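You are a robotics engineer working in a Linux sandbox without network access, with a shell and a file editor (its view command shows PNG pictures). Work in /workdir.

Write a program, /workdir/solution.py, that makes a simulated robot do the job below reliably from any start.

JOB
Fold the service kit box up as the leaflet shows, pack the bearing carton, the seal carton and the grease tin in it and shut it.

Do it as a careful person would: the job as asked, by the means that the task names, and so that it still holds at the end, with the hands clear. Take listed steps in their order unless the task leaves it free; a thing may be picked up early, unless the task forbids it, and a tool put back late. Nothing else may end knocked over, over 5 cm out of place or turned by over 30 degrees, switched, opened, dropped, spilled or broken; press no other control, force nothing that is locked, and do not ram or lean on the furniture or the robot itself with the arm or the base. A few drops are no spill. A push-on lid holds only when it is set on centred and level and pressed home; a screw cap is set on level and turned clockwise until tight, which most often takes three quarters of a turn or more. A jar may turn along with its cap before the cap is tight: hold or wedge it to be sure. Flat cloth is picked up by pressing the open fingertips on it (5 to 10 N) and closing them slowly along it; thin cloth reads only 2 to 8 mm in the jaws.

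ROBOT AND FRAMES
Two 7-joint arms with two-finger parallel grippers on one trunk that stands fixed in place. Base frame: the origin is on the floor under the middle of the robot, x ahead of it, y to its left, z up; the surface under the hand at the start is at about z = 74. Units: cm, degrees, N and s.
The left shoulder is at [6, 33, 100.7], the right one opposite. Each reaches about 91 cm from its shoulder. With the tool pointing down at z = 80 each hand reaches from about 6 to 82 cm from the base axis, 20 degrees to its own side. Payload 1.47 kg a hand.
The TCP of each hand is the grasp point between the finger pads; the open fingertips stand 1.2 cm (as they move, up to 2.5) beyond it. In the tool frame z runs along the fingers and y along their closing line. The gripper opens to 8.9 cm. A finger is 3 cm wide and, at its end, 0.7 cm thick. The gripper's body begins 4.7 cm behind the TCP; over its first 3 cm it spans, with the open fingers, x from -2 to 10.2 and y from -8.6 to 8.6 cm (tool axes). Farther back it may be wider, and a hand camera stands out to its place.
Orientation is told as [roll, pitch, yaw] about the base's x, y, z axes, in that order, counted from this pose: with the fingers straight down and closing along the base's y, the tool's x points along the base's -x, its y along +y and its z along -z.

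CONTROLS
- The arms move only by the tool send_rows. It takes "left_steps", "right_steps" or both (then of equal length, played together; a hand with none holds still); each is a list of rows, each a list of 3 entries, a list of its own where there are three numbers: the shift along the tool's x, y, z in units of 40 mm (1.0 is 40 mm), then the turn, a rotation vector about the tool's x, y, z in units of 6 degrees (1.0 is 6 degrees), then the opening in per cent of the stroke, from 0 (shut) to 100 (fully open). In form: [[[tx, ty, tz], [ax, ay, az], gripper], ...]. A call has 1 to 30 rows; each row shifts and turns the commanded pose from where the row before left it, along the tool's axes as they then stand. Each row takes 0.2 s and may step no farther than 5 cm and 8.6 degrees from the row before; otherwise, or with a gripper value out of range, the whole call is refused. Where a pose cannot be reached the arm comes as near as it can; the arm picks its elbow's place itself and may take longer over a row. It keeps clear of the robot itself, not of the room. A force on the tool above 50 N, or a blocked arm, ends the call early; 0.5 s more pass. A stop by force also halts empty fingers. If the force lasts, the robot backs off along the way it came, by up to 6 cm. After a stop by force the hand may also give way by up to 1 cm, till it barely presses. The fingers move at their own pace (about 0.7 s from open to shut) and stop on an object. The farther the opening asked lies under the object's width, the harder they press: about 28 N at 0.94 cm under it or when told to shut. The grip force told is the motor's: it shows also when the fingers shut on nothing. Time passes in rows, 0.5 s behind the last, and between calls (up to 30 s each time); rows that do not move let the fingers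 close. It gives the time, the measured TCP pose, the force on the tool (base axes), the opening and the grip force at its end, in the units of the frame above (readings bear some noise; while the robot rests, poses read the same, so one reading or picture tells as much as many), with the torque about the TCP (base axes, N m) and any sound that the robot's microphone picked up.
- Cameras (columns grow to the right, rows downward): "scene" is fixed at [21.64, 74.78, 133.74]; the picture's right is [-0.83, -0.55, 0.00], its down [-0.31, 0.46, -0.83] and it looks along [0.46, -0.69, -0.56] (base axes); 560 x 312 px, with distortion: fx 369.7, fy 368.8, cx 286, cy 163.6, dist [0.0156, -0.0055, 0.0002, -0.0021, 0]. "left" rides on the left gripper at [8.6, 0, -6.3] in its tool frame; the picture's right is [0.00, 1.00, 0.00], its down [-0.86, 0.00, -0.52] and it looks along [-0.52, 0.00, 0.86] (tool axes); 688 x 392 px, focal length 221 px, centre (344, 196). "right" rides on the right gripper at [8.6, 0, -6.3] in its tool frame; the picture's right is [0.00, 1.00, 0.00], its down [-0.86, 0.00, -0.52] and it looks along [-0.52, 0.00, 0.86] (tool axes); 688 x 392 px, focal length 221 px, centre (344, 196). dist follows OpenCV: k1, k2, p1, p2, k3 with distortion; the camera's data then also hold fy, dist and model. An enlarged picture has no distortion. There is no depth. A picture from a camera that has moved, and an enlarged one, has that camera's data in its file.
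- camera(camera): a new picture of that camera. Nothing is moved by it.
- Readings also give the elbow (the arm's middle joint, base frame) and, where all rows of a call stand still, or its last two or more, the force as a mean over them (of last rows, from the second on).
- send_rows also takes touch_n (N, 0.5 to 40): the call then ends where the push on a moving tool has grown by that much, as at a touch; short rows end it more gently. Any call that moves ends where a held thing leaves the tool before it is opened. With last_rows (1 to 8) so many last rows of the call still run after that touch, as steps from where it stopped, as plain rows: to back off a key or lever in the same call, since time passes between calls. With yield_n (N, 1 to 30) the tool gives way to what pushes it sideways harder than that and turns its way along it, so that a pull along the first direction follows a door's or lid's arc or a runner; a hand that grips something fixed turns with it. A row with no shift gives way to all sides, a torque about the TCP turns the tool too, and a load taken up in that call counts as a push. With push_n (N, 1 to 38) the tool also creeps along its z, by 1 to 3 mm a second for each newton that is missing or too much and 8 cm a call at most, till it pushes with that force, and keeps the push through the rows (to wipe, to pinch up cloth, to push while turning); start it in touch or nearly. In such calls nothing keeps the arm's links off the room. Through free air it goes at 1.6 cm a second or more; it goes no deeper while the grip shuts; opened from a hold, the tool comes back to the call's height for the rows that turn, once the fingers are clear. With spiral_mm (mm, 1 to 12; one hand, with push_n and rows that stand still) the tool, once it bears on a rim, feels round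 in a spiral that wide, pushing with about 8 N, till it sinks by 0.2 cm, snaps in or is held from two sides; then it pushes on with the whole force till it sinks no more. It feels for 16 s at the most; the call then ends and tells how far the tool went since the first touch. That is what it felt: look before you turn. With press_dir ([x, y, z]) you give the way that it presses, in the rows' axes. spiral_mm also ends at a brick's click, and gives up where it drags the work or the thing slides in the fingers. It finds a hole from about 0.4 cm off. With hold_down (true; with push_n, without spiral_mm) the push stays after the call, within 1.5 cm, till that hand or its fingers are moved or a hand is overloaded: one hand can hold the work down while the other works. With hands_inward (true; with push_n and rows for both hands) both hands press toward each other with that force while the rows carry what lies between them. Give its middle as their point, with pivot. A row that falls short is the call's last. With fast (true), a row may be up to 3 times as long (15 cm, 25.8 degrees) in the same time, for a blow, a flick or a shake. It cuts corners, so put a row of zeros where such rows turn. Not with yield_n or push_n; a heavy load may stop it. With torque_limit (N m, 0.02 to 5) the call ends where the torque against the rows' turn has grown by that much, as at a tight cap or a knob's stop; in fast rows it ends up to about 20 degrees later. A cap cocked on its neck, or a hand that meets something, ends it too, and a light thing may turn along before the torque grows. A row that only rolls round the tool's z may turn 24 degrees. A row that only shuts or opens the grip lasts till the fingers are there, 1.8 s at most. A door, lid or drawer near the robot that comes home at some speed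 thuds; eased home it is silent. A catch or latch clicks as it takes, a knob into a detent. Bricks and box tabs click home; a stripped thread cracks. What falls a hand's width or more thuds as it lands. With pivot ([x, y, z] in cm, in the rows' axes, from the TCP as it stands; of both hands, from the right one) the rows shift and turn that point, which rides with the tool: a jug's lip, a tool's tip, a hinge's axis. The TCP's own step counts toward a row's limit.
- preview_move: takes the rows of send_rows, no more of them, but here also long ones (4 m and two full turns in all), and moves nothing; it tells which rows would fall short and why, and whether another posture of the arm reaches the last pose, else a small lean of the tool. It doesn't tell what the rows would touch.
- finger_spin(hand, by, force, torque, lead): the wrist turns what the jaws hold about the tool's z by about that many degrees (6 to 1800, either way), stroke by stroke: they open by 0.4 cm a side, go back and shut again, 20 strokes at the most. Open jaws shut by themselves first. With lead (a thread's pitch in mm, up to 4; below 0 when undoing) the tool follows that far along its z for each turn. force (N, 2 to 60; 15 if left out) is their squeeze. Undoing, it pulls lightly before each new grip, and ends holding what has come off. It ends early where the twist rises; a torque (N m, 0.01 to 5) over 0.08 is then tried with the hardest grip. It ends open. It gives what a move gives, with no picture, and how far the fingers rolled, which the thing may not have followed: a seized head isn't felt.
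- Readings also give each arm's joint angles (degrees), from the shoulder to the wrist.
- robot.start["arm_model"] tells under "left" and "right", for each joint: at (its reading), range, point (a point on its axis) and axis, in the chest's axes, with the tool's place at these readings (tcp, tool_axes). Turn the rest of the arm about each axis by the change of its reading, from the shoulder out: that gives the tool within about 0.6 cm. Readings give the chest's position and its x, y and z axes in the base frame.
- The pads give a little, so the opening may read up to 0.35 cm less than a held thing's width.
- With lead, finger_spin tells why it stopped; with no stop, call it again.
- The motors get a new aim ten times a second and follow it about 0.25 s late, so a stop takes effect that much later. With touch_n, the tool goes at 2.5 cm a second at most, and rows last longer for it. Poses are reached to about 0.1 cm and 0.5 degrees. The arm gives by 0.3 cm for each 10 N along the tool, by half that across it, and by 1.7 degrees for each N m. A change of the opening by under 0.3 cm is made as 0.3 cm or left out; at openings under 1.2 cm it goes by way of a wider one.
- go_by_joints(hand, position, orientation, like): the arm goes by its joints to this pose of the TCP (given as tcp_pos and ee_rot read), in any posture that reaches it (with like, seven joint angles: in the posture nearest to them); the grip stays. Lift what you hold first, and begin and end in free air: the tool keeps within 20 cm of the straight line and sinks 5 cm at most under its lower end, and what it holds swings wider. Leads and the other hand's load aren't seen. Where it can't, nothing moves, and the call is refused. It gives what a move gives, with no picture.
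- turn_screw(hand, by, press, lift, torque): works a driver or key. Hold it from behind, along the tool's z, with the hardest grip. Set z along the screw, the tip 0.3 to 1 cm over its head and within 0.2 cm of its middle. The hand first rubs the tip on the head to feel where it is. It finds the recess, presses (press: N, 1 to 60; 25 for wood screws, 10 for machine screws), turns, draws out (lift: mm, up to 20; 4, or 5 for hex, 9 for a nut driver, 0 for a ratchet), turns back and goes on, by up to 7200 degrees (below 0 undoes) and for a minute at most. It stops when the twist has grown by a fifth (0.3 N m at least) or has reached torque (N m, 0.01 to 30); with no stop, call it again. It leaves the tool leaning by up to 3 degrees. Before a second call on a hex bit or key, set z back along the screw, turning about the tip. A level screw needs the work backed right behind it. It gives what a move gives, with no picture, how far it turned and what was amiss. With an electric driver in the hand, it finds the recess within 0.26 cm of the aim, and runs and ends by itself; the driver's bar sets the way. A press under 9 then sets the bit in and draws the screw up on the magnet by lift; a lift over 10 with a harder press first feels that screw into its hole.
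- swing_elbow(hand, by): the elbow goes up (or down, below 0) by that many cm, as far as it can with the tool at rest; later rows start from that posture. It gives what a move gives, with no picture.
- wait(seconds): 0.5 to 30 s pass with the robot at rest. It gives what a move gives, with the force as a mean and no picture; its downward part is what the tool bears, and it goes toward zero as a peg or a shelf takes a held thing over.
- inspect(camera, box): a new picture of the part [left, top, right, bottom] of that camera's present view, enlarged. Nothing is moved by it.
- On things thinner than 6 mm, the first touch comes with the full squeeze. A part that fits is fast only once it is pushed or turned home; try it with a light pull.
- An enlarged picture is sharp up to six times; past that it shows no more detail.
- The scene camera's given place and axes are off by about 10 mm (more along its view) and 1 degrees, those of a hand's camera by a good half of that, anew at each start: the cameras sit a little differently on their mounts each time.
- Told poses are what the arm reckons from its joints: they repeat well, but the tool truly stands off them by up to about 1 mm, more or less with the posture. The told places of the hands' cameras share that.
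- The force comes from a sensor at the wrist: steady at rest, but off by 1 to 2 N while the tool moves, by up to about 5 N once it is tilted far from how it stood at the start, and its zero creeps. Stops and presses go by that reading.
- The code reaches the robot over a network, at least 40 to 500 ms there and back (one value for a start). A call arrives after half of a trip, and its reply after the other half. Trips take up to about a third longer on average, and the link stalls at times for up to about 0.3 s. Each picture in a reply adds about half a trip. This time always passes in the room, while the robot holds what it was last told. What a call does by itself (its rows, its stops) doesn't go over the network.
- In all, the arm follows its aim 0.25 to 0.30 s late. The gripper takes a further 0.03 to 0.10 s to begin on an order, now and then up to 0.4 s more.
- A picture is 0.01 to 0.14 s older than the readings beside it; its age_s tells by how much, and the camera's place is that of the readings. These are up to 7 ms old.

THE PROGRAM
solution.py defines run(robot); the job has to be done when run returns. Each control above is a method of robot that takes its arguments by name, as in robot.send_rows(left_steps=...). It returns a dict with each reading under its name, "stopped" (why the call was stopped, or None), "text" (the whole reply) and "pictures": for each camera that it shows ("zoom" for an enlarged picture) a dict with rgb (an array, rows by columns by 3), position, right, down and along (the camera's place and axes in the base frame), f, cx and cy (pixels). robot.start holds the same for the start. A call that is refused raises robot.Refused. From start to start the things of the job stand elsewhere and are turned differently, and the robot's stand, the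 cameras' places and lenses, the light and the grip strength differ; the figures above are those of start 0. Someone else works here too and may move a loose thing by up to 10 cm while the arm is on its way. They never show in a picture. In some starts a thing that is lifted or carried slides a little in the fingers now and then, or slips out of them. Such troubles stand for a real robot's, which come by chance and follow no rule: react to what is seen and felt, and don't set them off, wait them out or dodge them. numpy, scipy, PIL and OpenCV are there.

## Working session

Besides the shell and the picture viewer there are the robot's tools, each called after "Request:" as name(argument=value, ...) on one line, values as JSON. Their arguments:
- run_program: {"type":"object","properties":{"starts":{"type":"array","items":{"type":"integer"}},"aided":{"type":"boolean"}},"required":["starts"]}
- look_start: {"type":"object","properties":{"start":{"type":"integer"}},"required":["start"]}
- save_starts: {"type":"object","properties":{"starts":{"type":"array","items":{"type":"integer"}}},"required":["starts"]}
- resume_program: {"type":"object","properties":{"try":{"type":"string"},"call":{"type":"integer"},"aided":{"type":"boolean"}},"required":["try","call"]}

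Start 0 reads:
t: 0.0
left_tcp_pos: [46.13, 20.29, 101.81]
left_ee_rot: [0.0, -0.1, -0.1]
left_contact_force: [0.0, 0.0, 0.0]
left_ft_torque: [0.0, 0.0, 0.0]
left_width: 8.88
left_grasp_force: 0.1
left_joint angles: [76.3, -19.0, -51.9, 119.8, -15.5, 72.7, -149.3]
left_elbow: [8.49, 40.28, 129.49]
right_tcp_pos: [48.15, -21.46, 97.31]
right_ee_rot: [0.0, 0.0, 0.0]
right_contact_force: [0.0, 0.0, 0.0]
right_ft_torque: [0.0, 0.0, 0.0]
right_width: 8.88
right_grasp_force: 0.1
right_joint angles: [80.5, -13.8, -60.9, 122.6, -13.3, 64.7, -154.0]
right_elbow: [9.81, -38.21, 129.81]
chest position: [0.01, 0.01, 100.7]
chest axes: [[1.0, -0.0002, 0.0], [0.0002, 1.0, 0.0], [0.0, 0.0, 1.0]]
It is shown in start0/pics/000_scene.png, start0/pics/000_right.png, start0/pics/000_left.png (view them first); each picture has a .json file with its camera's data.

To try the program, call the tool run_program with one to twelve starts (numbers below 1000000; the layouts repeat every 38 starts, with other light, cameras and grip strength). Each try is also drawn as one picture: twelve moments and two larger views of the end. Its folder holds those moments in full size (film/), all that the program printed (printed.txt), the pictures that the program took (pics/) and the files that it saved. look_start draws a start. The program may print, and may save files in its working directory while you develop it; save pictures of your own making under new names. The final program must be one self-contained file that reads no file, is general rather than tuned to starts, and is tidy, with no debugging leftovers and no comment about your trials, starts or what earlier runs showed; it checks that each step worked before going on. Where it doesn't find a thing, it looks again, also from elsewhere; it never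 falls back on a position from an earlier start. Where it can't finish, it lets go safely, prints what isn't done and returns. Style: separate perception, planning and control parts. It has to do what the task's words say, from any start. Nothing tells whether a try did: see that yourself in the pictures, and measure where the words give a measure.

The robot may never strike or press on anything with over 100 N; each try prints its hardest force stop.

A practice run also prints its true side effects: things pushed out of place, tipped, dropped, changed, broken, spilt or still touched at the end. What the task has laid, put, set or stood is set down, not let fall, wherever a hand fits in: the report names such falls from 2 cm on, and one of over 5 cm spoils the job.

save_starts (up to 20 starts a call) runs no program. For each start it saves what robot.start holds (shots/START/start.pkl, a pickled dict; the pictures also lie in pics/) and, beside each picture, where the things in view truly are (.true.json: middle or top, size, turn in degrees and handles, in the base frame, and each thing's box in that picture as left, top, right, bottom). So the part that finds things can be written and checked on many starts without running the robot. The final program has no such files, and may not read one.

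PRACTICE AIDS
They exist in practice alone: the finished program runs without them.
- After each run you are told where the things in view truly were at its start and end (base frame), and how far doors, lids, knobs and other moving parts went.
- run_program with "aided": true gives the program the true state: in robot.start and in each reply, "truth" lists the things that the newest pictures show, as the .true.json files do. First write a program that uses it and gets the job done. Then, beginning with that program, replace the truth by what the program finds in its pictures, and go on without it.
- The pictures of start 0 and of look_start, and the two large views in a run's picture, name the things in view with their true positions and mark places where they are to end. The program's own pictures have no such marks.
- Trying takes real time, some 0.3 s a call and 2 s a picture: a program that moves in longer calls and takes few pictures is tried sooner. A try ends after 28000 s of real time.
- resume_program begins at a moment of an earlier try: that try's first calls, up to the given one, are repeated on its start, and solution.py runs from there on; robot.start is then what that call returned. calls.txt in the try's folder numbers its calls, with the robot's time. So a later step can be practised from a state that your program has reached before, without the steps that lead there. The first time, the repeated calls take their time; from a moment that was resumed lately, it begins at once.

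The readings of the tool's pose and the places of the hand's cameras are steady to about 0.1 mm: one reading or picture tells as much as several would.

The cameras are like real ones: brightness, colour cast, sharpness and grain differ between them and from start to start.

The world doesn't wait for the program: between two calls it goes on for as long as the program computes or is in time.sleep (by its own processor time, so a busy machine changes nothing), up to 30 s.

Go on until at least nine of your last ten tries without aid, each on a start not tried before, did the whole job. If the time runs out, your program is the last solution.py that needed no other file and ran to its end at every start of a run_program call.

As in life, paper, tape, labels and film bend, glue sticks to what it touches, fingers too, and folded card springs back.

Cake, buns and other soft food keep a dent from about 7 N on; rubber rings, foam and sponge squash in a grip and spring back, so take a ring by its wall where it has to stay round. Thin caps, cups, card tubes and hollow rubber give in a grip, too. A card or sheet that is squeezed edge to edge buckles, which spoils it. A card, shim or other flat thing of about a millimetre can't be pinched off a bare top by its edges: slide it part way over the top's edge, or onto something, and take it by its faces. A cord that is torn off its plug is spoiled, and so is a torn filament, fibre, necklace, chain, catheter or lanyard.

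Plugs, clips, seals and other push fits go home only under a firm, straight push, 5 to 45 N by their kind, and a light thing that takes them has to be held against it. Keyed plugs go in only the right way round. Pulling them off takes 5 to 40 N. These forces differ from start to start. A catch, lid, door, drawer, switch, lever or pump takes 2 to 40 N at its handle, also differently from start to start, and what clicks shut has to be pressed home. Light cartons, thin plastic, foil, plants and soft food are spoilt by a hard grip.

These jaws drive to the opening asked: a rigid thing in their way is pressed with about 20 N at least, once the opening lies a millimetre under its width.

```bash
cd /workdir; ls -laR . | head -50; nproc; free -g; python3 -c "import cv2, scipy, numpy; print(cv2.__version__, scipy.__version__, numpy.__version__)"; python3 --version; pip list 2>/dev/null
```

```text
.:
total 16
drwxr-xr-x  4 agent agent 4096 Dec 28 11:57 .
drwxr-xr-x 22 root  root  4096 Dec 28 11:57 ..
drwxr-xr-x  2 agent agent 4096 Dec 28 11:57 pics
drwxr-xr-x  3 agent agent 4096 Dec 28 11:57 start0

./pics:
total 8
drwxr-xr-x 2 agent agent 4096 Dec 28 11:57 .
drwxr-xr-x 4 agent agent 4096 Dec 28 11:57 ..

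./start0:
total 12
drwxr-xr-x 3 agent agent 4096 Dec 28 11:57 .
drwxr-xr-x 4 agent agent 4096 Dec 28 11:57 ..
drwxr-xr-x 2 agent agent 4096 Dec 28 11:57 pics

./start0/pics:
total 992
drwxr-xr-x 2 agent agent   4096 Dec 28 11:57 .
drwxr-xr-x 3 agent agent   4096 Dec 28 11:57 ..
-rw-r--r-- 1 agent agent    193 Jan  1  1970 000_left.json
-rw-r--r-- 1 agent agent 345625 Jan  1  1970 000_left.png
-rw-r--r-- 1 agent agent    194 Jan  1  1970 000_right.json
-rw-r--r-- 1 agent agent 392441 Jan  1  1970 000_right.png
-rw-r--r-- 1 agent agent    276 Jan  1  1970 000_scene.json
-rw-r--r-- 1 agent agent 252165 Jan  1  1970 000_scene.png
2
               total        used        free      shared  buff/cache   available
Mem:               3           0           3           0           0           3
Swap:              0           0           0
4.12.0 1.16.1 2.3.5
Python 3.13.15
```

View /workdir/start0/pics/000_scene.png

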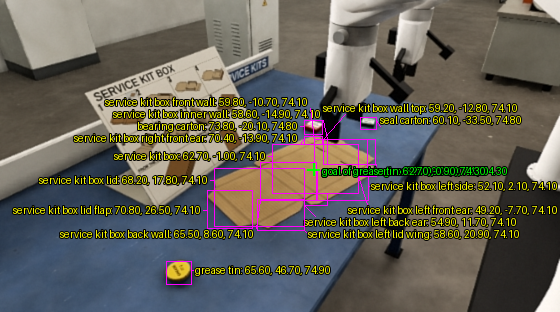

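View /workdir/start0/pics/000_right.png

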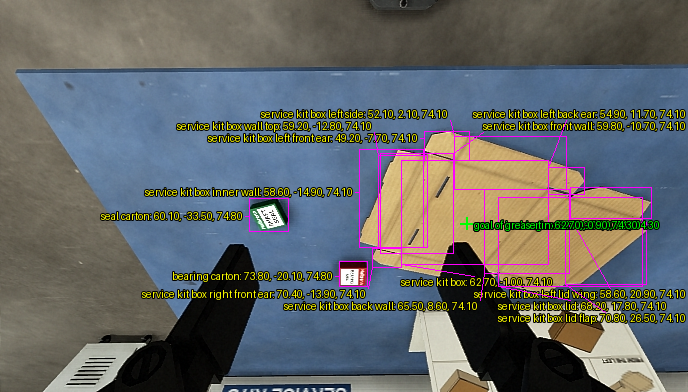

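View /workdir/start0/pics/000_left.png

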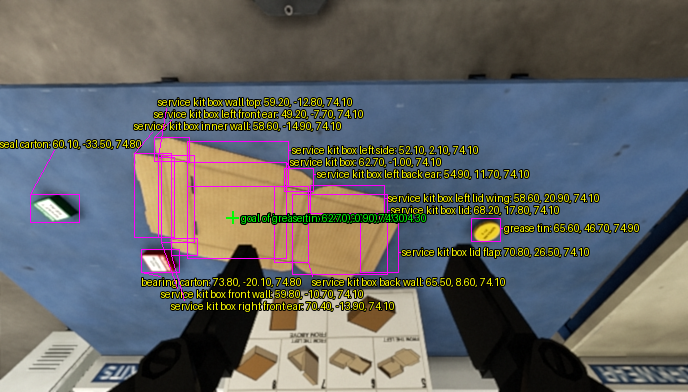

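Request:
save_starts(starts=[0,1,2,3,4,5,6,7,8,9,10,11,12,13,14,15,16,17,18,19])

```text
shots/0: start.pkl, pics/000_scene.true.json, pics/000_right.true.json, pics/000_left.true.json
shots/1: start.pkl, pics/000_scene.true.json, pics/000_right.true.json, pics/000_left.true.json
shots/2: start.pkl, pics/000_scene.true.json, pics/000_right.true.json, pics/000_left.true.json
shots/3: start.pkl, pics/000_scene.true.json, pics/000_right.true.json, pics/000_left.true.json
shots/4: start.pkl, pics/000_scene.true.json, pics/000_right.true.json, pics/000_left.true.json
shots/5: start.pkl, pics/000_scene.true.json, pics/000_right.true.json, pics/000_left.true.json
shots/6: start.pkl, pics/000_scene.true.json, pics/000_right.true.json, pics/000_left.true.json
shots/7: start.pkl, pics/000_scene.true.json, pics/000_right.true.json, pics/000_left.true.json
shots/8: start.pkl, pics/000_scene.true.json, pics/000_right.true.json, pics/000_left.true.json
shots/9: start.pkl, pics/000_scene.true.json, pics/000_right.true.json, pics/000_left.true.json
shots/10: start.pkl, pics/000_scene.true.json, pics/000_right.true.json, pics/000_left.true.json
shots/11: start.pkl, pics/000_scene.true.json, pics/000_right.true.json, pics/000_left.true.json
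shots/12: start.pkl, pics/000_scene.true.json, pics/000_right.true.json, pics/000_left.true.json
shots/13: start.pkl, pics/000_scene.true.json, pics/000_right.true.json, pics/000_left.true.json
shots/14: start.pkl, pics/000_scene.true.json, pics/000_right.true.json, pics/000_left.true.json
shots/15: start.pkl, pics/000_scene.true.json, pics/000_right.true.json, pics/000_left.true.json
shots/16: start.pkl, pics/000_scene.true.json, pics/000_right.true.json, pics/000_left.true.json
shots/17: start.pkl, pics/000_scene.true.json, pics/000_right.true.json, pics/000_left.true.json
shots/18: start.pkl, pics/000_scene.true.json, pics/000_right.true.json, pics/000_left.true.json
shots/19: start.pkl, pics/000_scene.true.json, pics/000_right.true.json, pics/000_left.true.json
```

```bash
cd /workdir; cat start0/pics/*.json; ls -R shots | head -30
```

```text
{"position": [37.5, 20.21, 108.14], "right": [0.001, 1.0, -0.0002], "down": [0.8555, -0.0008, 0.5177], "along": [0.5177, -0.0007, -0.8555], "f": 220.9, "cx": 344.0, "cy": 196.0, "age_s": 0.015}{"position": [39.51, -21.41, 103.63], "right": [0.0002, 1.0, 0.0004], "down": [0.8558, -0.0004, 0.5174], "along": [0.5174, 0.0002, -0.8558], "f": 220.9, "cx": 344.0, "cy": 196.0, "age_s": 0.037}{"position": [21.64, 74.78, 133.74], "right": [-0.8321, -0.5546, 0.0], "down": [-0.3091, 0.4638, -0.8303], "along": [0.4605, -0.6909, -0.5573], "f": 369.7, "cx": 286.0, "cy": 163.6, "fy": 368.8, "dist": [0.0156, -0.0055, 0.0002, -0.0021, 0], "model": "radial", "age_s": 0.091}shots:
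0
1
10
11
12
13
14
15
16
17
18
19
2
3
4
5
6
7
8
9

shots/0:
pics
start.pkl

shots/0/pics:
000_left.json
000_left.png
000_left.true.json
```

```bash
cd /workdir; cat shots/0/pics/000_left.true.json; echo; python3 -c "
import pickle
d=pickle.load(open('shots/0/start.pkl','rb'))
for k,v in d.items():
    if k=='pictures':
        for c,p in v.items(): print(c,{a:(b if a!='rgb' else b.shape) for a,b in p.items()})
    else: print(k,repr(v))
"
```

```text
{"time_s": 0.0, "things": [{"name": "service kit box", "centre": [62.7, -1.0, 74.1], "size": [18.3, 16.3, 0.3], "yaw": -16.0, "tilt": 0, "foot_top_z": [74.0, 74.3], "box": [187, 162, 286, 258]}, {"name": "bearing carton", "centre": [73.8, -20.1, 74.8], "size": [5.0, 5.0, 1.7], "yaw": -1.0, "tilt": 0, "foot_top_z": [74.0, 75.7], "box": [141, 249, 179, 272]}, {"name": "service kit box inside", "top": [62.7, -0.9, 74.3], "size": [15.6, 12.6], "yaw": -16.0}, {"name": "seal carton", "centre": [60.1, -33.5, 74.8], "size": [4.4, 4.4, 1.6], "yaw": -165.0, "tilt": 0, "foot_top_z": [74.0, 75.6], "box": [30, 194, 79, 222]}, {"name": "grease tin", "centre": [65.6, 46.7, 74.9], "size": [4.5, 4.5, 1.7], "yaw": -20.0, "tilt": 0, "foot_top_z": [74.0, 75.7], "box": [471, 218, 500, 241]}, {"name": "service kit box inner wall", "centre": [58.6, -14.9, 74.1], "handles": [[58.3, -16.0, 74.1]], "moves": "turns", "axis": [-0.96, 0.28, 0.0], "pivot": [59.1, -13.1, 74.1], "now": 0.0, "shut_open": [90.0, 0.0], "box": [134, 153, 171, 237]}, {"name": "service kit box left front ear", "centre": [49.2, -7.7, 74.1], "handles": [[49.5, -9.6, 74.1]], "moves": "turns", "axis": [-0.96, 0.28, 0.0], "pivot": [49.8, -5.4, 74.1], "now": 0.0, "shut_open": [90.0, 0.0], "box": [154, 137, 189, 161]}, {"name": "service kit box wall top", "centre": [59.2, -12.8, 74.1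], "moves": "turns", "axis": [-0.96, 0.28, 0.0], "pivot": [59.3, -12.5, 74.1], "now": 0.0, "shut_open": [90.0, 0.0], "box": [158, 157, 174, 237]}, {"name": "service kit box front wall", "centre": [59.8, -10.7, 74.1], "moves": "turns", "axis": [-0.96, 0.28, 0.0], "pivot": [60.4, -8.8, 74.1], "now": -0.0, "shut_open": [90.0, 0.0], "box": [161, 155, 194, 242]}, {"name": "service kit box left back ear", "centre": [54.9, 11.7, 74.1], "handles": [[56.1, 13.0, 74.1]], "moves": "turns", "axis": [0.96, -0.28, 0.0], "pivot": [54.2, 9.6, 74.1], "now": 0.0, "shut_open": [90.0, 0.0], "box": [284, 168, 313, 191]}, {"name": "service kit box left lid wing", "centre": [58.6, 20.9, 74.1], "handles": [[58.1, 21.9, 74.1]], "moves": "turns", "axis": [0.28, 0.96, 0.0], "pivot": [59.9, 20.3, 74.1], "now": 0.0, "shut_open": [90.0, 0.0], "box": [310, 185, 384, 213]}, {"name": "service kit box right front ear", "centre": [70.4, -13.9, 74.1], "handles": [[69.5, -15.5, 74.1]], "moves": "turns", "axis": [-0.96, 0.28, 0.0], "pivot": [71.1, -11.7, 74.1], "now": 0.0, "shut_open": [90.0, 0.0], "box": [171, 238, 197, 255]}, {"name": "service kit box left side", "centre": [52.1, 2.1, 74.1], "moves": "turns", "axis": [0.28, 0.96, 0.0], "pivot": [53.9, 1.6, 74.1], "now": 0.0, "shut_open": [90.0, 0.0], "box": [187, 141, 288, 186]}, {"name": "service kit box lid", "centre": [68.2, 17.8, 74.1], "moves": "turns", "axis": [0.96, -0.28, 0.0], "pivot": [66.1, 10.4, 74.1], "now": 0.0, "shut_open": [90.0, 0.0], "box": [292, 194, 387, 274]}, {"name": "service kit box back wall", "centre": [65.5, 8.6, 74.1], "moves": "turns", "axis": [0.96, -0.28, 0.0], "pivot": [65.0, 6.8, 74.1], "now": -0.0, "shut_open": [90.0, 0.0], "box": [274, 186, 308, 262]}, {"name": "service kit box lid flap", "centre": [70.8, 26.5, 74.1], "handles":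 [[71.0, 27.2, 74.1]], "moves": "turns", "axis": [0.96, -0.28, 0.0], "pivot": [70.4, 25.1, 74.1], "now": 0.0, "shut_open": [90.0, 0.0], "box": [360, 216, 398, 272]}]}
stopped None
text 't: 0.0\nleft_tcp_pos: [46.13, 20.29, 101.81]\nleft_ee_rot: [0.0, -0.1, -0.1]\nleft_contact_force: [0.0, 0.0, 0.0]\nleft_ft_torque: [0.0, 0.0, 0.0]\nleft_width: 8.88\nleft_grasp_force: 0.1\nleft_joint angles: [76.3, -19.0, -51.9, 119.8, -15.5, 72.7, -149.3]\nleft_elbow: [8.49, 40.28, 129.49]\nright_tcp_pos: [48.15, -21.46, 97.31]\nright_ee_rot: [0.0, 0.0, 0.0]\nright_contact_force: [0.0, 0.0, 0.0]\nright_ft_torque: [0.0, 0.0, 0.0]\nright_width: 8.88\nright_grasp_force: 0.1\nright_joint angles: [80.5, -13.8, -60.9, 122.6, -13.3, 64.7, -154.0]\nright_elbow: [9.81, -38.21, 129.81]\nchest position: [0.01, 0.01, 100.7]\nchest axes: [[1.0, -0.0002, 0.0], [0.0002, 1.0, 0.0], [0.0, 0.0, 1.0]]'
t 0.0
left_tcp_pos [46.13, 20.29, 101.81]
left_ee_rot [0.0, -0.1, -0.1]
left_contact_force [0.0, 0.0, 0.0]
left_ft_torque [0.0, 0.0, 0.0]
left_width 8.88
left_grasp_force 0.1
left_joint angles [76.3, -19.0, -51.9, 119.8, -15.5, 72.7, -149.3]
left_elbow [8.49, 40.28, 129.49]
right_tcp_pos [48.15, -21.46, 97.31]
right_ee_rot [0.0, 0.0, 0.0]
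right_contact_force [0.0, 0.0, 0.0]
right_ft_torque [0.0, 0.0, 0.0]
right_width 8.88
right_grasp_force 0.1
right_joint angles [80.5, -13.8, -60.9, 122.6, -13.3, 64.7, -154.0]
right_elbow [9.81, -38.21, 129.81]
chest position [0.01, 0.01, 100.7]
chest axes [[1.0, -0.0002, 0.0], [0.0002, 1.0, 0.0], [0.0, 0.0, 1.0]]
scene {'position': array([ 21.64,  74.78, 133.74]), 'right': array([-0.8321, -0.5546,  0.    ]), 'down': array([-0.3091,  0.4638, -0.8303]), 'along': array([ 0.4605, -0.6909, -0.5573]), 'f': 369.7, 'cx': 286.0, 'cy': 163.6, 'fy': 368.8, 'dist': array([ 0.0156, -0.0055,  0.0002, -0.0021,  0.    ]), 'model': 'radial', 'age_s': 0.091, 'rgb': (312, 560, 3)}
right {'position': array([ 39.51, -21.41, 103.63]), 'right': array([2.e-04, 1.e+00, 4.e-04]), 'down': array([ 8.558e-01, -4.000e-04,  5.174e-01]), 'along': array([ 5.174e-01,  2.000e-04, -8.558e-01]), 'f': 220.9, 'cx': 344.0, 'cy': 196.0, 'age_s': 0.037, 'rgb': (392, 688, 3)}
left {'position': array([ 37.5 ,  20.21, 108.14]), 'right': array([ 1.e-03,  1.e+00, -2.e-04]), 'down': array([ 8.555e-01, -8.000e-04,  5.177e-01]), 'along': array([ 5.177e-01, -7.000e-04, -8.555e-01]), 'f': 220.9, 'cx': 344.0, 'cy': 196.0, 'age_s': 0.015, 'rgb': (392, 688, 3)}
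arm_model {'left': {'at': [76.34, -18.99, -51.86, 119.79, -15.54, 72.73, -149.31], 'range': [[-175.0, 175.0], [-116.0, 118.0], [-175.0, 175.0], [-3.0, 181.0], [-175.0, 175.0], [-95.0, 178.0], [-175.0, 175.0]], 'point': [[6.0, 33.0, 0.0], [6.0, 33.0, 0.0], [3.75, 42.27, 27.7], [8.48, 40.26, 28.76], [39.57, 24.19, 25.78], [39.57, 24.19, 25.78], [46.11, 20.3, 16.09]], 'axis': [[0.0, 0.0, -1.0], [0.9717, 0.2362, 0.0], [0.0769, -0.3163, -0.9456], [0.4245, 0.8685, -0.256], [-0.8212, 0.4884, 0.2953], [0.5112, 0.8595, 0.0], [-0.0014, 0.0008, 1.0]], 'slides': [False, False, False, False, False, False, False], 'tcp': [46.13, 20.29, 1.11], 'tool_axes': [[-1.0, 0.0008, -0.0014], [0.0008, 1.0, -0.0008], [0.0014, -0.0008, -1.0]]}, 'right': {'at': [80.46, -13.78, -60.9, 122.64, -13.32, 64.71, -153.95], 'range': [[-175.0, 175.0], [-116.0, 118.0], [-175.0, 175.0], [-3.0, 181.0], [-175.0, 175.0], [-95.0, 178.0], [-175.0, 175.0]], 'point': [[6.0, -33.0, 0.0], [6.0, -33.0, 0.0], [4.84, -39.88, 28.46], [9.78, -38.2, 29.07], [41.29, -24.79, 21.28], [41.29, -24.79, 21.28], [48.13, -21.46, 11.59]], 'axis': [[0.0, 0.0, 1.0], [-0.9862, 0.1658, 0.0], [-0.0395, -0.2348, 0.9712], [-0.3389, 0.9175, 0.2081], [0.8128, 0.3969, -0.4264], [-0.4389, 0.8985, -0.0003], [0.0009, 0.0001, -1.0]], 'slides': [False, False, False, False, False, False, False], 'tcp': [48.14, -21.45, -3.39], 'tool_axes': [[-1.0, 0.0002, -0.0009], [0.0002, 1.0, 0.0001], [0.0009, 0.0001, -1.0]]}}
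```

Request:
save_starts(starts=[20,21,22,23,24,25,26,27,28,29,30,31,32,33,34,35,36,37])

```text
shots/20: start.pkl, pics/000_scene.true.json, pics/000_right.true.json, pics/000_left.true.json
shots/21: start.pkl, pics/000_scene.true.json, pics/000_right.true.json, pics/000_left.true.json
shots/22: start.pkl, pics/000_scene.true.json, pics/000_right.true.json, pics/000_left.true.json
shots/23: start.pkl, pics/000_scene.true.json, pics/000_right.true.json, pics/000_left.true.json
shots/24: start.pkl, pics/000_scene.true.json, pics/000_right.true.json, pics/000_left.true.json
shots/25: start.pkl, pics/000_scene.true.json, pics/000_right.true.json, pics/000_left.true.json
shots/26: start.pkl, pics/000_scene.true.json, pics/000_right.true.json, pics/000_left.true.json
shots/27: start.pkl, pics/000_scene.true.json, pics/000_right.true.json, pics/000_left.true.json
shots/28: start.pkl, pics/000_scene.true.json, pics/000_right.true.json, pics/000_left.true.json
shots/29: start.pkl, pics/000_scene.true.json, pics/000_right.true.json, pics/000_left.true.json
shots/30: start.pkl, pics/000_scene.true.json, pics/000_right.true.json, pics/000_left.true.json
shots/31: start.pkl, pics/000_scene.true.json, pics/000_right.true.json, pics/000_left.true.json
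shots/32: start.pkl, pics/000_scene.true.json, pics/000_right.true.json, pics/000_left.true.json
shots/33: start.pkl, pics/000_scene.true.json, pics/000_right.true.json, pics/000_left.true.json
shots/34: start.pkl, pics/000_scene.true.json, pics/000_right.true.json, pics/000_left.true.json
shots/35: start.pkl, pics/000_scene.true.json, pics/000_right.true.json, pics/000_left.true.json
shots/36: start.pkl, pics/000_scene.true.json, pics/000_right.true.json, pics/000_left.true.json
shots/37: start.pkl, pics/000_scene.true.json, pics/000_right.true.json, pics/000_left.true.json
```

```bash
cd /workdir; mkdir -p tools v; cat > tools/summ.py <<'E'
import json,glob,pickle
for s in range(38):
    T={}
    for c in ['scene','left','right']:
        for t in json.load(open(f'shots/{s}/pics/000_{c}.true.json'))['things']: T[t['name']]=t
    d=pickle.load(open(f'shots/{s}/start.pkl','rb'))
    def g(n):
        t=T.get(n)
        if not t: return '--'
        return f"{t.get('centre',t.get('top'))} {t['size']} {t['yaw']}"
    print(s,'box',g('service kit box'),'in',T['service kit box inside']['size'],'lid',T['service kit box lid']['centre'][:2],'\n    bc',g('bearing carton'),'sc',g('seal carton'),'tin',g('grease tin'))
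    extra=[n for n in T if not n.startswith('service kit') and n not in('bearing carton','seal carton','grease tin')]
    if extra: print('   extra',extra)
E
python3 tools/summ.py
python3 -c "
import pickle,numpy as np,cv2
ims=[]
for s in range(38):
    d=pickle.load(open(f'shots/{s}/start.pkl','rb'))
    ims.append(d['pictures']['scene']['rgb'])
print(set(i.shape for i in ims))
for k in range(0,38,12):
    sub=[cv2.resize(i,(560,312)) for i in ims[k:k+12]]
    while len(sub)<12: sub.append(np.zeros_like(sub[0]))
    m=np.vstack([np.hstack(sub[r*3:r*3+3]) for r in range(4)])
    cv2.imwrite(f'v/scenes{k}.png',m[:,:,::-1])
"
```

```text
0 box [62.7, -1.0, 74.1] [18.3, 16.3, 0.3] -16.0 in [15.6, 12.6] lid [68.2, 17.8] 
    bc [73.8, -20.1, 74.8] [5.0, 5.0, 1.7] -1.0 sc [60.1, -33.5, 74.8] [4.4, 4.4, 1.6] -165.0 tin [65.6, 46.7, 74.9] [4.5, 4.5, 1.7] -20.0
1 box [50.1, 6.2, 74.1] [18.3, 16.3, 0.3] -14.0 in [15.6, 12.6] lid [54.8, 25.3] 
    bc [59.9, -13.0, 74.8] [5.0, 5.0, 1.7] -159.0 sc [62.4, -33.3, 74.8] [4.4, 4.4, 1.6] 139.0 tin [58.2, 42.0, 74.9] [4.5, 4.5, 1.7] -3.0
2 box [63.9, -2.2, 74.1] [18.3, 16.3, 0.3] 22.0 in [15.6, 12.6] lid [56.4, 15.9] 
    bc [56.1, -35.2, 74.8] [5.0, 5.0, 1.7] -24.0 sc [64.2, -29.0, 74.8] [4.4, 4.4, 1.6] 71.0 tin [58.2, 38.0, 74.9] [4.5, 4.5, 1.7] 140.0
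3 box [65.4, -19.8, 74.1] [18.3, 16.3, 0.3] 1.0 in [15.6, 12.6] lid [65.1, -0.2] 
    bc [45.9, -44.0, 74.8] [5.0, 5.0, 1.7] 171.0 sc [53.8, -41.2, 74.8] [4.4, 4.4, 1.6] -75.0 tin [56.9, 16.1, 74.9] [4.5, 4.5, 1.7] 59.0
4 box [51.9, 21.7, 74.1] [18.3, 16.3, 0.3] 178.0 in [15.6, 12.6] lid [51.3, 2.1] 
    bc [73.1, -5.1, 74.8] [5.0, 5.0, 1.7] -107.0 sc [71.2, -20.7, 74.8] [4.4, 4.4, 1.6] -147.0 tin [73.3, 5.9, 74.9] [4.5, 4.5, 1.7] -154.0
5 box [53.4, -17.4, 74.1] [18.3, 16.3, 0.3] 11.0 in [15.6, 12.6] lid [49.6, 1.9] 
    bc [73.8, -18.8, 74.8] [5.0, 5.0, 1.7] 169.0 sc [46.8, -46.6, 74.8] [4.4, 4.4, 1.6] -31.0 tin [61.0, 26.1, 74.9] [4.5, 4.5, 1.7] 27.0
6 box [61.8, -0.9, 74.1] [18.3, 16.3, 0.3] 173.0 in [15.6, 12.6] lid [59.4, -20.3] 
    bc [70.1, -46.4, 74.8] [5.0, 5.0, 1.7] -78.0 sc [41.8, -37.9, 74.8] [4.4, 4.4, 1.6] 120.0 tin [69.9, 29.2, 74.9] [4.5, 4.5, 1.7] -166.0
7 box [51.8, 0.1, 74.1] [18.3, 16.3, 0.3] 18.0 in [15.6, 12.6] lid [45.9, 18.8] 
    bc [62.3, -24.8, 74.8] [5.0, 5.0, 1.7] 40.0 sc [53.3, -22.7, 74.8] [4.4, 4.4, 1.6] 141.0 tin [59.9, 34.4, 74.9] [4.5, 4.5, 1.7] 180.0
8 box [66.6, -0.2, 74.1] [18.3, 16.3, 0.3] 7.0 in [15.6, 12.6] lid [64.2, 19.3] 
    bc [62.8, -33.6, 74.8] [5.0, 5.0, 1.7] -179.0 sc [48.1, -2.3, 74.8] [4.4, 4.4, 1.6] -153.0 tin [60.0, 35.4, 74.9] [4.5, 4.5, 1.7] 43.0
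9 box [50.3, -4.5, 74.1] [18.3, 16.3, 0.3] 12.0 in [15.6, 12.6] lid [46.2, 14.7] 
    bc [48.1, -34.4, 74.8] [5.0, 5.0, 1.7] 75.0 sc [45.6, -26.7, 74.8] [4.4, 4.4, 1.6] 13.0 tin [69.2, 13.4, 74.9] [4.5, 4.5, 1.7] 9.0
10 box [54.4, 8.7, 74.1] [18.3, 16.3, 0.3] 150.0 in [15.6, 12.6] lid [44.7, -8.3] 
    bc [69.3, -23.8, 74.8] [5.0, 5.0, 1.7] 27.0 sc [53.9, -29.3, 74.8] [4.4, 4.4, 1.6] 19.0 tin [58.4, 38.6, 74.9] [4.5, 4.5, 1.7] -97.0
11 box [58.2, -14.4, 74.1] [18.3, 16.3, 0.3] 15.0 in [15.6, 12.6] lid [53.3, 4.6] 
    bc [77.1, -42.3, 74.8] [5.0, 5.0, 1.7] 68.0 sc [52.8, -41.4, 74.8] [4.4, 4.4, 1.6] 41.0 tin [58.1, 26.1, 74.9] [4.5, 4.5, 1.7] 114.0
12 box [57.6, -11.1, 74.1] [18.3, 16.3, 0.3] 1.0 in [15.6, 12.6] lid [57.3, 8.5] 
    bc [56.0, -36.1, 74.8] [5.0, 5.0, 1.7] -64.0 sc [41.7, -34.8, 74.8] [4.4, 4.4, 1.6] 13.0 tin [67.4, 34.2, 74.9] [4.5, 4.5, 1.7] -62.0
{(312, 560, 3)}Traceback (most recent call last):
  File "/workdir/tools/summ.py", line 11, in <module>
    print(s,'box',g('service kit box'),'in',T['service kit box inside']['size'],'lid',T['service kit box lid']['centre'][:2],'\n    bc',g('bearing carton'),'sc',g('seal carton'),'tin',g('grease tin'))
                                                                                      ~^^^^^^^^^^^^^^^^^^^^^^^
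KeyError: 'service kit box lid'
```

View /workdir/v/scenes0.png

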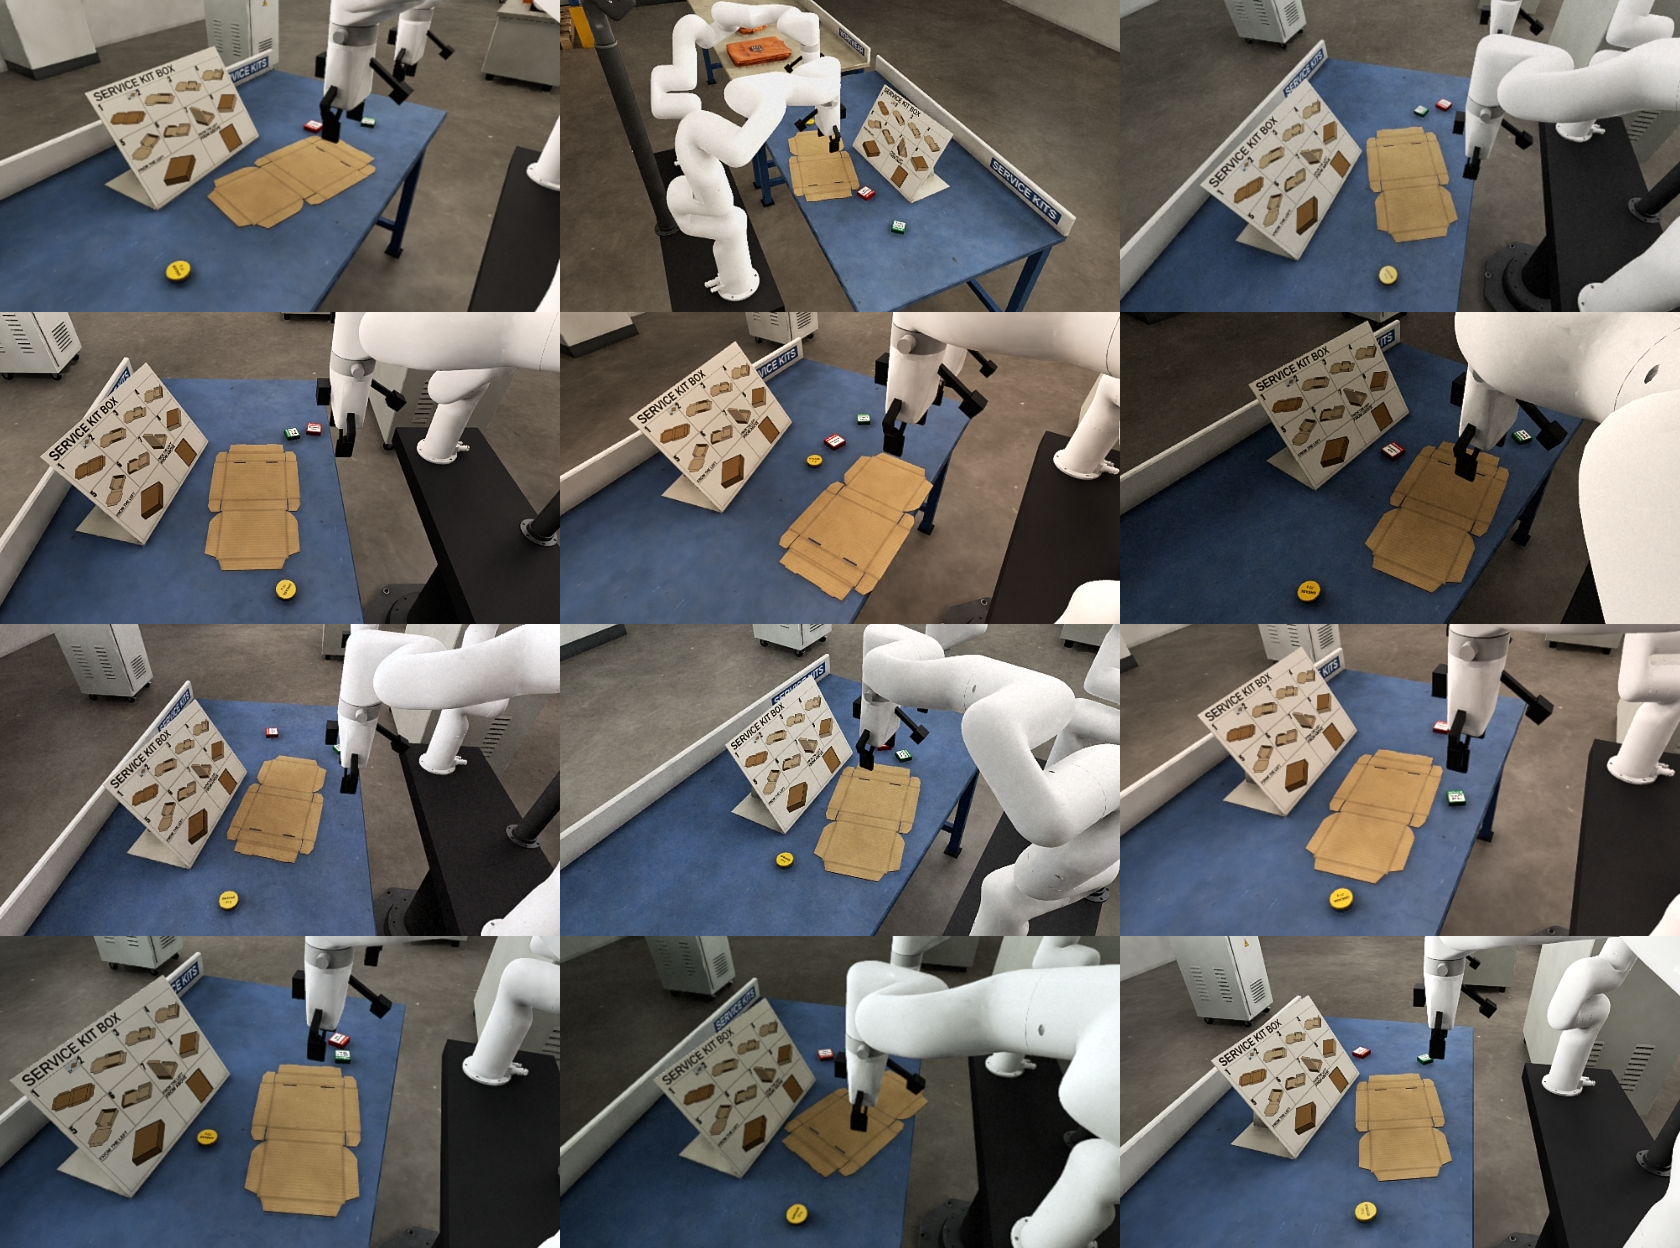

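```bash
cd /workdir; cat > tools/summ.py <<'E'
import json,glob,pickle
for s in range(38):
    T={}
    for c in ['scene','left','right']:
        for t in json.load(open(f'shots/{s}/pics/000_{c}.true.json'))['things']: T[t['name']]=t
    d=pickle.load(open(f'shots/{s}/start.pkl','rb'))
    def g(n):
        t=T.get(n)
        if not t: return '--'
        return f"{t.get('centre',t.get('top'))[:2]} {t['yaw']}"
    sz=[T[n]['size'] for n in ('service kit box','bearing carton','seal carton','grease tin') if n in T]
    print(s,'box',g('service kit box'),'| bc',g('bearing carton'),'sc',g('seal carton'),'tin',g('grease tin'), T['service kit box']['foot_top_z'], '' if sz==[[18.3,16.3,0.3],[5.0,5.0,1.7],[4.4,4.4,1.6],[4.5,4.5,1.7]] else sz, d['chest position'])
    extra=[n for n in T if not n.startswith('service kit') and n not in('bearing carton','seal carton','grease tin')]
    if extra: print('   extra',extra)
E
python3 tools/summ.py
cat > solution.py <<'E'
import numpy as np, cv2
def run(robot):
    r=robot.go_by_joints(hand='left',position=[48,30,105],orientation=[0,0,0])
    r=robot.go_by_joints(hand='right',position=[62,0,98],orientation=[0,-25,0])
    print(r['text'])
    r=robot.camera(camera='right')
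    r=robot.inspect(camera='right',box=[200,100,500,300])
    r=robot.inspect(camera='scene',box=[80,40,270,215])
    r=robot.inspect(camera='scene',box=[80,70,180,150])
    r=robot.inspect(camera='scene',box=[150,45,250,125])
    r=robot.inspect(camera='scene',box=[110,120,210,200])
    r=robot.inspect(camera='scene',box=[170,85,270,165])
    r=robot.go_by_joints(hand='right',position=[62,5,92],orientation=[0,25,0])
    print(r['text'])
    r=robot.camera(camera='right')
    r=robot.inspect(camera='scene',box=[200,20,400,220])
E
```

```text
0 box [62.7, -1.0] -16.0 | bc [73.8, -20.1] -1.0 sc [60.1, -33.5] -165.0 tin [65.6, 46.7] -20.0 [74.0, 74.3]  [0.01, 0.01, 100.7]
1 box [50.1, 6.2] -14.0 | bc [59.9, -13.0] -159.0 sc [62.4, -33.3] 139.0 tin [58.2, 42.0] -3.0 [74.0, 74.3]  [-0.01, 0.0, 100.72]
2 box [63.9, -2.2] 22.0 | bc [56.1, -35.2] -24.0 sc [64.2, -29.0] 71.0 tin [58.2, 38.0] 140.0 [74.0, 74.3]  [-0.01, -0.01, 100.71]
3 box [65.4, -19.8] 1.0 | bc [45.9, -44.0] 171.0 sc [53.8, -41.2] -75.0 tin [56.9, 16.1] 59.0 [74.0, 74.3]  [-0.0, 0.0, 100.7]
4 box [51.9, 21.7] 178.0 | bc [73.1, -5.1] -107.0 sc [71.2, -20.7] -147.0 tin [73.3, 5.9] -154.0 [74.0, 74.3]  [-0.0, 0.0, 100.7]
5 box [53.4, -17.4] 11.0 | bc [73.8, -18.8] 169.0 sc [46.8, -46.6] -31.0 tin [61.0, 26.1] 27.0 [74.0, 74.3]  [-0.01, -0.0, 100.71]
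6 box [61.8, -0.9] 173.0 | bc [70.1, -46.4] -78.0 sc [41.8, -37.9] 120.0 tin [69.9, 29.2] -166.0 [74.0, 74.3]  [-0.0, -0.01, 100.7]
7 box [51.8, 0.1] 18.0 | bc [62.3, -24.8] 40.0 sc [53.3, -22.7] 141.0 tin [59.9, 34.4] 180.0 [74.0, 74.3]  [0.0, 0.01, 100.7]
8 box [66.6, -0.2] 7.0 | bc [62.8, -33.6] -179.0 sc [48.1, -2.3] -153.0 tin [60.0, 35.4] 43.0 [74.0, 74.3]  [0.01, 0.0, 100.71]
9 box [50.3, -4.5] 12.0 | bc [48.1, -34.4] 75.0 sc [45.6, -26.7] 13.0 tin [69.2, 13.4] 9.0 [74.0, 74.3]  [-0.0, -0.01, 100.7]
10 box [54.4, 8.7] 150.0 | bc [69.3, -23.8] 27.0 sc [53.9, -29.3] 19.0 tin [58.4, 38.6] -97.0 [74.0, 74.3]  [0.0, -0.0, 100.69]
11 box [58.2, -14.4] 15.0 | bc [77.1, -42.3] 68.0 sc [52.8, -41.4] 41.0 tin [58.1, 26.1] 114.0 [74.0, 74.3]  [0.0, -0.01, 100.7]
12 box [57.6, -11.1] 1.0 | bc [56.0, -36.1] -64.0 sc [41.7, -34.8] 13.0 tin [67.4, 34.2] -62.0 [74.0, 74.3]  [0.0, 0.01, 100.69]
13 box [52.0, 4.1] -160.0 | bc [74.5, -26.9] -159.0 sc [54.2, -39.5] 130.0 tin [67.9, 38.0] -82.0 [74.0, 74.3]  [-0.0, -0.02, 100.71]
14 box [56.1, -0.1] 174.0 | bc [50.3, -36.0] -67.0 sc [75.6, -25.8] -85.0 tin [56.9, 26.2] 18.0 [74.0, 74.3]  [-0.0, 0.0, 100.7]
15 box [42.0, -15.4] 15.0 | bc [42.6, -38.0] -65.0 sc [57.0, -35.7] 71.0 tin [59.8, 35.0] 33.0 [74.0, 74.3]  [0.01, 0.0, 100.7]
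16 box [60.0, 4.3] 147.0 | bc [68.3, -29.5] 177.0 sc [46.1, -31.8] -65.0 tin [62.3, 29.8] 172.0 [74.0, 74.3]  [-0.01, -0.0, 100.7]
17 box [53.8, -8.4] 17.0 | bc [73.9, -28.3] -45.0 sc [46.4, -31.2] -45.0 tin [48.9, 29.4] 27.0 [74.0, 74.3]  [0.0, -0.0, 100.68]
18 box [55.6, -4.2] 148.0 | bc [68.9, -24.6] -38.0 sc [65.8, -36.8] -54.0 tin [61.1, 38.4] 112.0 [74.0, 74.3]  [-0.01, -0.0, 100.68]
19 box [58.8, 11.4] 20.0 | bc [58.6, -34.5] -38.0 sc [59.0, -22.6] 81.0 tin [78.8, 29.3] -169.0 [74.0, 74.3]  [-0.01, -0.02, 100.7]
20 box [59.9, 4.1] 5.0 | bc [64.0, -21.9] 121.0 sc [49.8, -37.8] -164.0 tin [63.7, 40.3] 123.0 [74.0, 74.3]  [-0.0, -0.02, 100.69]
21 box [61.0, -4.0] 21.0 | bc [66.8, -28.3] -10.0 sc [48.4, -30.7] 51.0 tin [71.2, 28.2] -2.0 [74.0, 74.3]  [-0.01, 0.0, 100.69]
22 box [50.2, -3.1] 25.0 | bc [56.5, -21.8] 39.0 sc [47.1, -34.1] 118.0 tin [58.0, 44.9] -178.0 [74.0, 74.3]  [0.0, 0.01, 100.7]
23 box [43.0, 2.6] -147.0 | bc [55.6, -32.9] 162.0 sc [26.8, -20.6] 166.0 tin [29.3, 28.1] -6.0 [74.0, 74.3]  [0.0, -0.01, 100.71]
24 box [39.8, -5.8] -7.0 | bc [62.2, -32.0] -97.0 sc [45.8, -33.8] -4.0 tin [32.7, 29.0] 69.0 [74.0, 74.3]  [0.01, 0.0, 100.69]
   extra ['leaflet']
25 box [57.2, -7.7] -8.0 | bc [73.5, -34.7] 27.0 sc [60.3, -34.0] -132.0 tin [61.7, 28.3] -167.0 [74.0, 74.3]  [-0.02, -0.01, 100.7]
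26 box [45.7, -14.3] 24.0 | bc [67.5, -28.7] -10.0 sc [43.3, -44.4] 75.0 tin [65.1, -10.9] -49.0 [74.0, 74.3]  [-0.0, 0.0, 100.7]
27 box [43.4, -8.2] -8.0 | bc [65.7, -27.3] -150.0 sc [44.9, -35.2] 96.0 tin [63.5, 18.6] 60.0 [74.0, 74.3]  [0.02, 0.0, 100.69]
28 box [55.7, -6.6] 146.0 | bc [66.7, -44.1] -50.0 sc [55.1, -39.1] 141.0 tin [62.3, 27.1] -174.0 [74.0, 74.3]  [-0.01, 0.01, 100.69]
29 box [43.9, 2.3] -12.0 | bc [56.3, -27.4] -155.0 sc [38.5, -36.5] -143.0 tin [47.3, 39.6] 37.0 [74.0, 74.3]  [0.01, 0.0, 100.7]
30 box [56.9, -7.7] -159.0 | bc [72.9, -44.1] 67.0 sc [60.6, -49.1] -49.0 tin [77.9, 17.5] 57.0 [74.0, 74.3]  [0.0, -0.02, 100.71]
31 box [53.5, -0.6] 23.0 | bc [50.7, -29.6] 51.0 sc [63.8, -23.7] -129.0 tin [46.4, 35.7] 31.0 [74.0, 74.3]  [0.0, 0.0, 100.7]
32 box [55.3, -0.6] 25.0 | bc [70.5, -36.1] 99.0 sc [60.8, -27.7] 54.0 tin [52.5, 41.7] -91.0 [74.0, 74.3]  [0.01, -0.0, 100.7]
33 box [53.2, -4.5] -7.0 | bc [48.8, -34.0] 114.0 sc [58.8, -47.4] 176.0 tin [73.7, 26.6] 94.0 [74.0, 74.3]  [0.0, 0.01, 100.7]
34 box [56.6, -7.5] 150.0 | bc [68.3, -30.0] -168.0 sc [53.5, -46.6] -6.0 tin [52.7, 31.8] 48.0 [74.0, 74.3]  [0.01, -0.01, 100.68]
35 box [46.0, -16.8] -20.0 | bc [40.4, -48.1] -133.0 sc [69.6, -39.8] 127.0 tin [58.6, 29.9] -141.0 [74.0, 74.3]  [0.01, 0.01, 100.71]
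36 box [48.4, -15.3] 23.0 | bc [66.0, -46.1] -168.0 sc [45.8, -46.4] 79.0 tin [39.0, 19.1] -136.0 [74.0, 74.3]  [-0.0, 0.01, 100.71]
37 box [51.9, -5.7] 174.0 | bc [71.8, -48.2] 35.0 sc [46.3, -42.4] -93.0 tin [62.4, 18.1] 37.0 [74.0, 74.3]  [0.0, -0.02, 100.69]
```

Request:
run_program(starts=[0], aided=true)

```text
start 0: the program crashed; ended at 5 s after 10 calls; force stops 0; side effects: none; picture: runs/003_start0/film.png
truly, at the start (base frame, cm): service kit box middle [62.7, -1.0, 74.1], turned -16.0 degrees; bearing carton middle [73.8, -20.1, 74.8], turned -1.0 degrees; service kit box inside top [62.7, -0.9, 74.3], turned -16.0 degrees; seal carton middle [60.1, -33.5, 74.8], turned -165.0 degrees; grease tin middle [65.6, 46.7, 74.9], turned -20.0 degrees; service kit box inner wall middle [58.6, -14.9, 74.1], turned to 0.0 degrees (shut 90.0, open 0.0); service kit box left front ear middle [49.2, -7.7, 74.1], turned to 0.0 degrees (shut 90.0, open 0.0); service kit box wall top middle [59.2, -12.8, 74.1], turned to 0.0 degrees (shut 90.0, open 0.0); service kit box front wall middle [59.8, -10.7, 74.1], turned to -0.0 degrees (shut 90.0, open 0.0); service kit box left back ear middle [54.9, 11.7, 74.1], turned to 0.0 degrees (shut 90.0, open 0.0); service kit box left lid wing middle [58.6, 20.9, 74.1], turned to 0.0 degrees (shut 90.0, open 0.0); service kit box right front ear middle [70.4, -13.9, 74.1], turned to 0.0 degrees (shut 90.0, open 0.0); service kit box left side middle [52.1, 2.1, 74.1], turned to 0.0 degrees (shut 90.0, open 0.0); service kit box lid middle [68.2, 17.8, 74.1], turned to 0.0 degrees (shut 90.0, open 0.0); service kit box back wall middle [65.5, 8.6, 74.1], turned to -0.0 degrees (shut 90.0, open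 0.0); service kit box lid flap middle [70.8, 26.5, 74.1], turned to 0.0 degrees (shut 90.0, open 0.0)
truly, at the end (base frame, cm): service kit box middle [62.7, -1.0, 74.1], turned -16.0 degrees; bearing carton middle [73.8, -20.1, 74.8], turned -1.0 degrees; service kit box inside top [62.7, -0.9, 74.3], turned -16.0 degrees; seal carton middle [60.1, -33.5, 74.8], turned -165.0 degrees; grease tin middle [65.6, 46.7, 74.9], turned -20.0 degrees; service kit box back wall middle [65.5, 8.6, 74.1], turned to -0.0 degrees (shut 90.0, open 0.0); service kit box left side middle [52.1, 2.1, 74.1], turned to 0.0 degrees (shut 90.0, open 0.0); service kit box front wall middle [59.8, -10.7, 74.1], turned to -0.0 degrees (shut 90.0, open 0.0); service kit box right side middle [73.3, -4.2, 74.1], turned to 0.0 degrees (shut 90.0, open 0.0); service kit box wall top middle [59.2, -12.8, 74.1], turned to 0.0 degrees (shut 90.0, open 0.0); service kit box left back ear middle [54.9, 11.7, 74.1], turned to 0.0 degrees (shut 90.0, open 0.0); service kit box left front ear middle [49.2, -7.7, 74.1], turned to 0.0 degrees (shut 90.0, open 0.0); service kit box right back ear middle [76.1, 5.4, 74.1], turned to 0.0 degrees (shut 90.0, open 0.0); service kit box inner wall middle [58.6, -14.9, 74.1], turned to 0.0 degrees (shut 90.0, open 0.0); service kit box right front ear middle [70.4, -13.9, 74.1], turned to 0.0 degrees (shut 90.0, open 0.0); service kit box lid middle [68.2, 17.8, 74.1], turned to 0.0 degrees (shut 90.0, open 0.0)
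truly, parts that move: service kit box inner wall turns from 90 (shut) to 0 (open) degrees: 0 at the start, 0 to 0 on the way, 0 at the end; service kit box left front ear turns from 90 (shut) to 0 (open) degrees: 0 at the start, 0 to 0 on the way, 0 at the end; service kit box wall top turns from 90 (shut) to 0 (open) degrees: 0 at the start, 0 to 0 on the way, 0 at the end; service kit box front wall turns from 90 (shut) to 0 (open) degrees: -0 at the start, -0 to -0 on the way, -0 at the end; service kit box left back ear turns from 90 (shut) to 0 (open) degrees: 0 at the start, 0 to 0 on the way, 0 at the end; service kit box left lid wing turns from 90 (shut) to 0 (open) degrees: 0 at the start, 0 to 0 on the way, 0 at the end; service kit box right front ear turns from 90 (shut) to 0 (open) degrees: 0 at the start, 0 to 0 on the way, 0 at the end; service kit box left side turns from 90 (shut) to 0 (open) degrees: 0 at the start, 0 to 0 on the way, 0 at the end
t: 3.6
left_tcp_pos: [48.01, 29.9, 105.01]
left_ee_rot: [0.0, -0.1, 0.0]
left_contact_force: [0.1, 0.2, 0.0]
left_ft_torque: [-0.03, 0.0, 0.0]
left_width: 8.88
left_grasp_force: 0.0
left_joint angles: [70.8, -23.0, -55.9, 114.6, -19.2, 79.2, -159.2]
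left_elbow: [7.2, 42.69, 128.8]
right_tcp_pos: [62.03, 0.08, 97.95]
right_ee_rot: [-0.3, -25.1, 0.0]
right_contact_force: [0.0, -0.1, -0.2]
right_ft_torque: [0.02, -0.02, 0.02]
right_width: 8.88
right_grasp_force: 0.0
right_joint angles: [40.3, 20.6, -7.1, 95.9, -16.7, 44.0, -135.8]
right_elbow: [18.0, -23.69, 126.3]
chest position: [0.02, 0.01, 100.7]
chest axes: [[1.0, 0.0001, -0.0001], [-0.0001, 1.0, 0.0], [0.0001, 0.0, 1.0]]
Traceback (most recent call last):
  File "solution.py", line 13, in run
    r=robot.go_by_joints(hand='right',position=[62,5,92],orientation=[0,25,0])
Refused: it found no way there; nothing moved
```

```bash
cd /workdir; ls -R runs/003_start0; cat runs/003_start0/calls.txt; python3 -c "
from PIL import Image;import glob
for f in sorted(glob.glob('runs/003_start0/pics/*.png')): print(f,Image.open(f).size)"
```

```text
runs/003_start0:
calls.txt
film
film.png
pics
printed.txt
solution.py

runs/003_start0/film:
00_0s.png
01_0s.png
02_0s.png
03_0s.png
04_0s.png
05_0s.png
06_5s.png
07_5s.png
08_5s.png
09_5s.png
10_5s.png
11_5s.png

runs/003_start0/pics:
000_left.json
000_left.png
000_right.json
000_right.png
000_scene.json
000_scene.png
003_right.json
003_right.png
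004_zoom.json
004_zoom.png
005_zoom.json
005_zoom.png
006_zoom.json
006_zoom.png
007_zoom.json
007_zoom.png
008_zoom.json
008_zoom.png
009_zoom.json
009_zoom.png
1 1.8 s go_by_joints
2 3.6 s go_by_joints
3 3.7 s camera
4 3.8 s inspect
5 4.0 s inspect
6 4.1 s inspect
7 4.2 s inspect
8 4.3 s inspect
9 4.4 s inspect
runs/003_start0/pics/000_left.png (688, 392)
runs/003_start0/pics/000_right.png (688, 392)
runs/003_start0/pics/000_scene.png (560, 312)
runs/003_start0/pics/003_right.png (688, 392)
runs/003_start0/pics/004_zoom.png (688, 392)
runs/003_start0/pics/005_zoom.png (560, 312)
runs/003_start0/pics/006_zoom.png (560, 312)
runs/003_start0/pics/007_zoom.png (560, 312)
runs/003_start0/pics/008_zoom.png (560, 312)
runs/003_start0/pics/009_zoom.png (560, 312)
```

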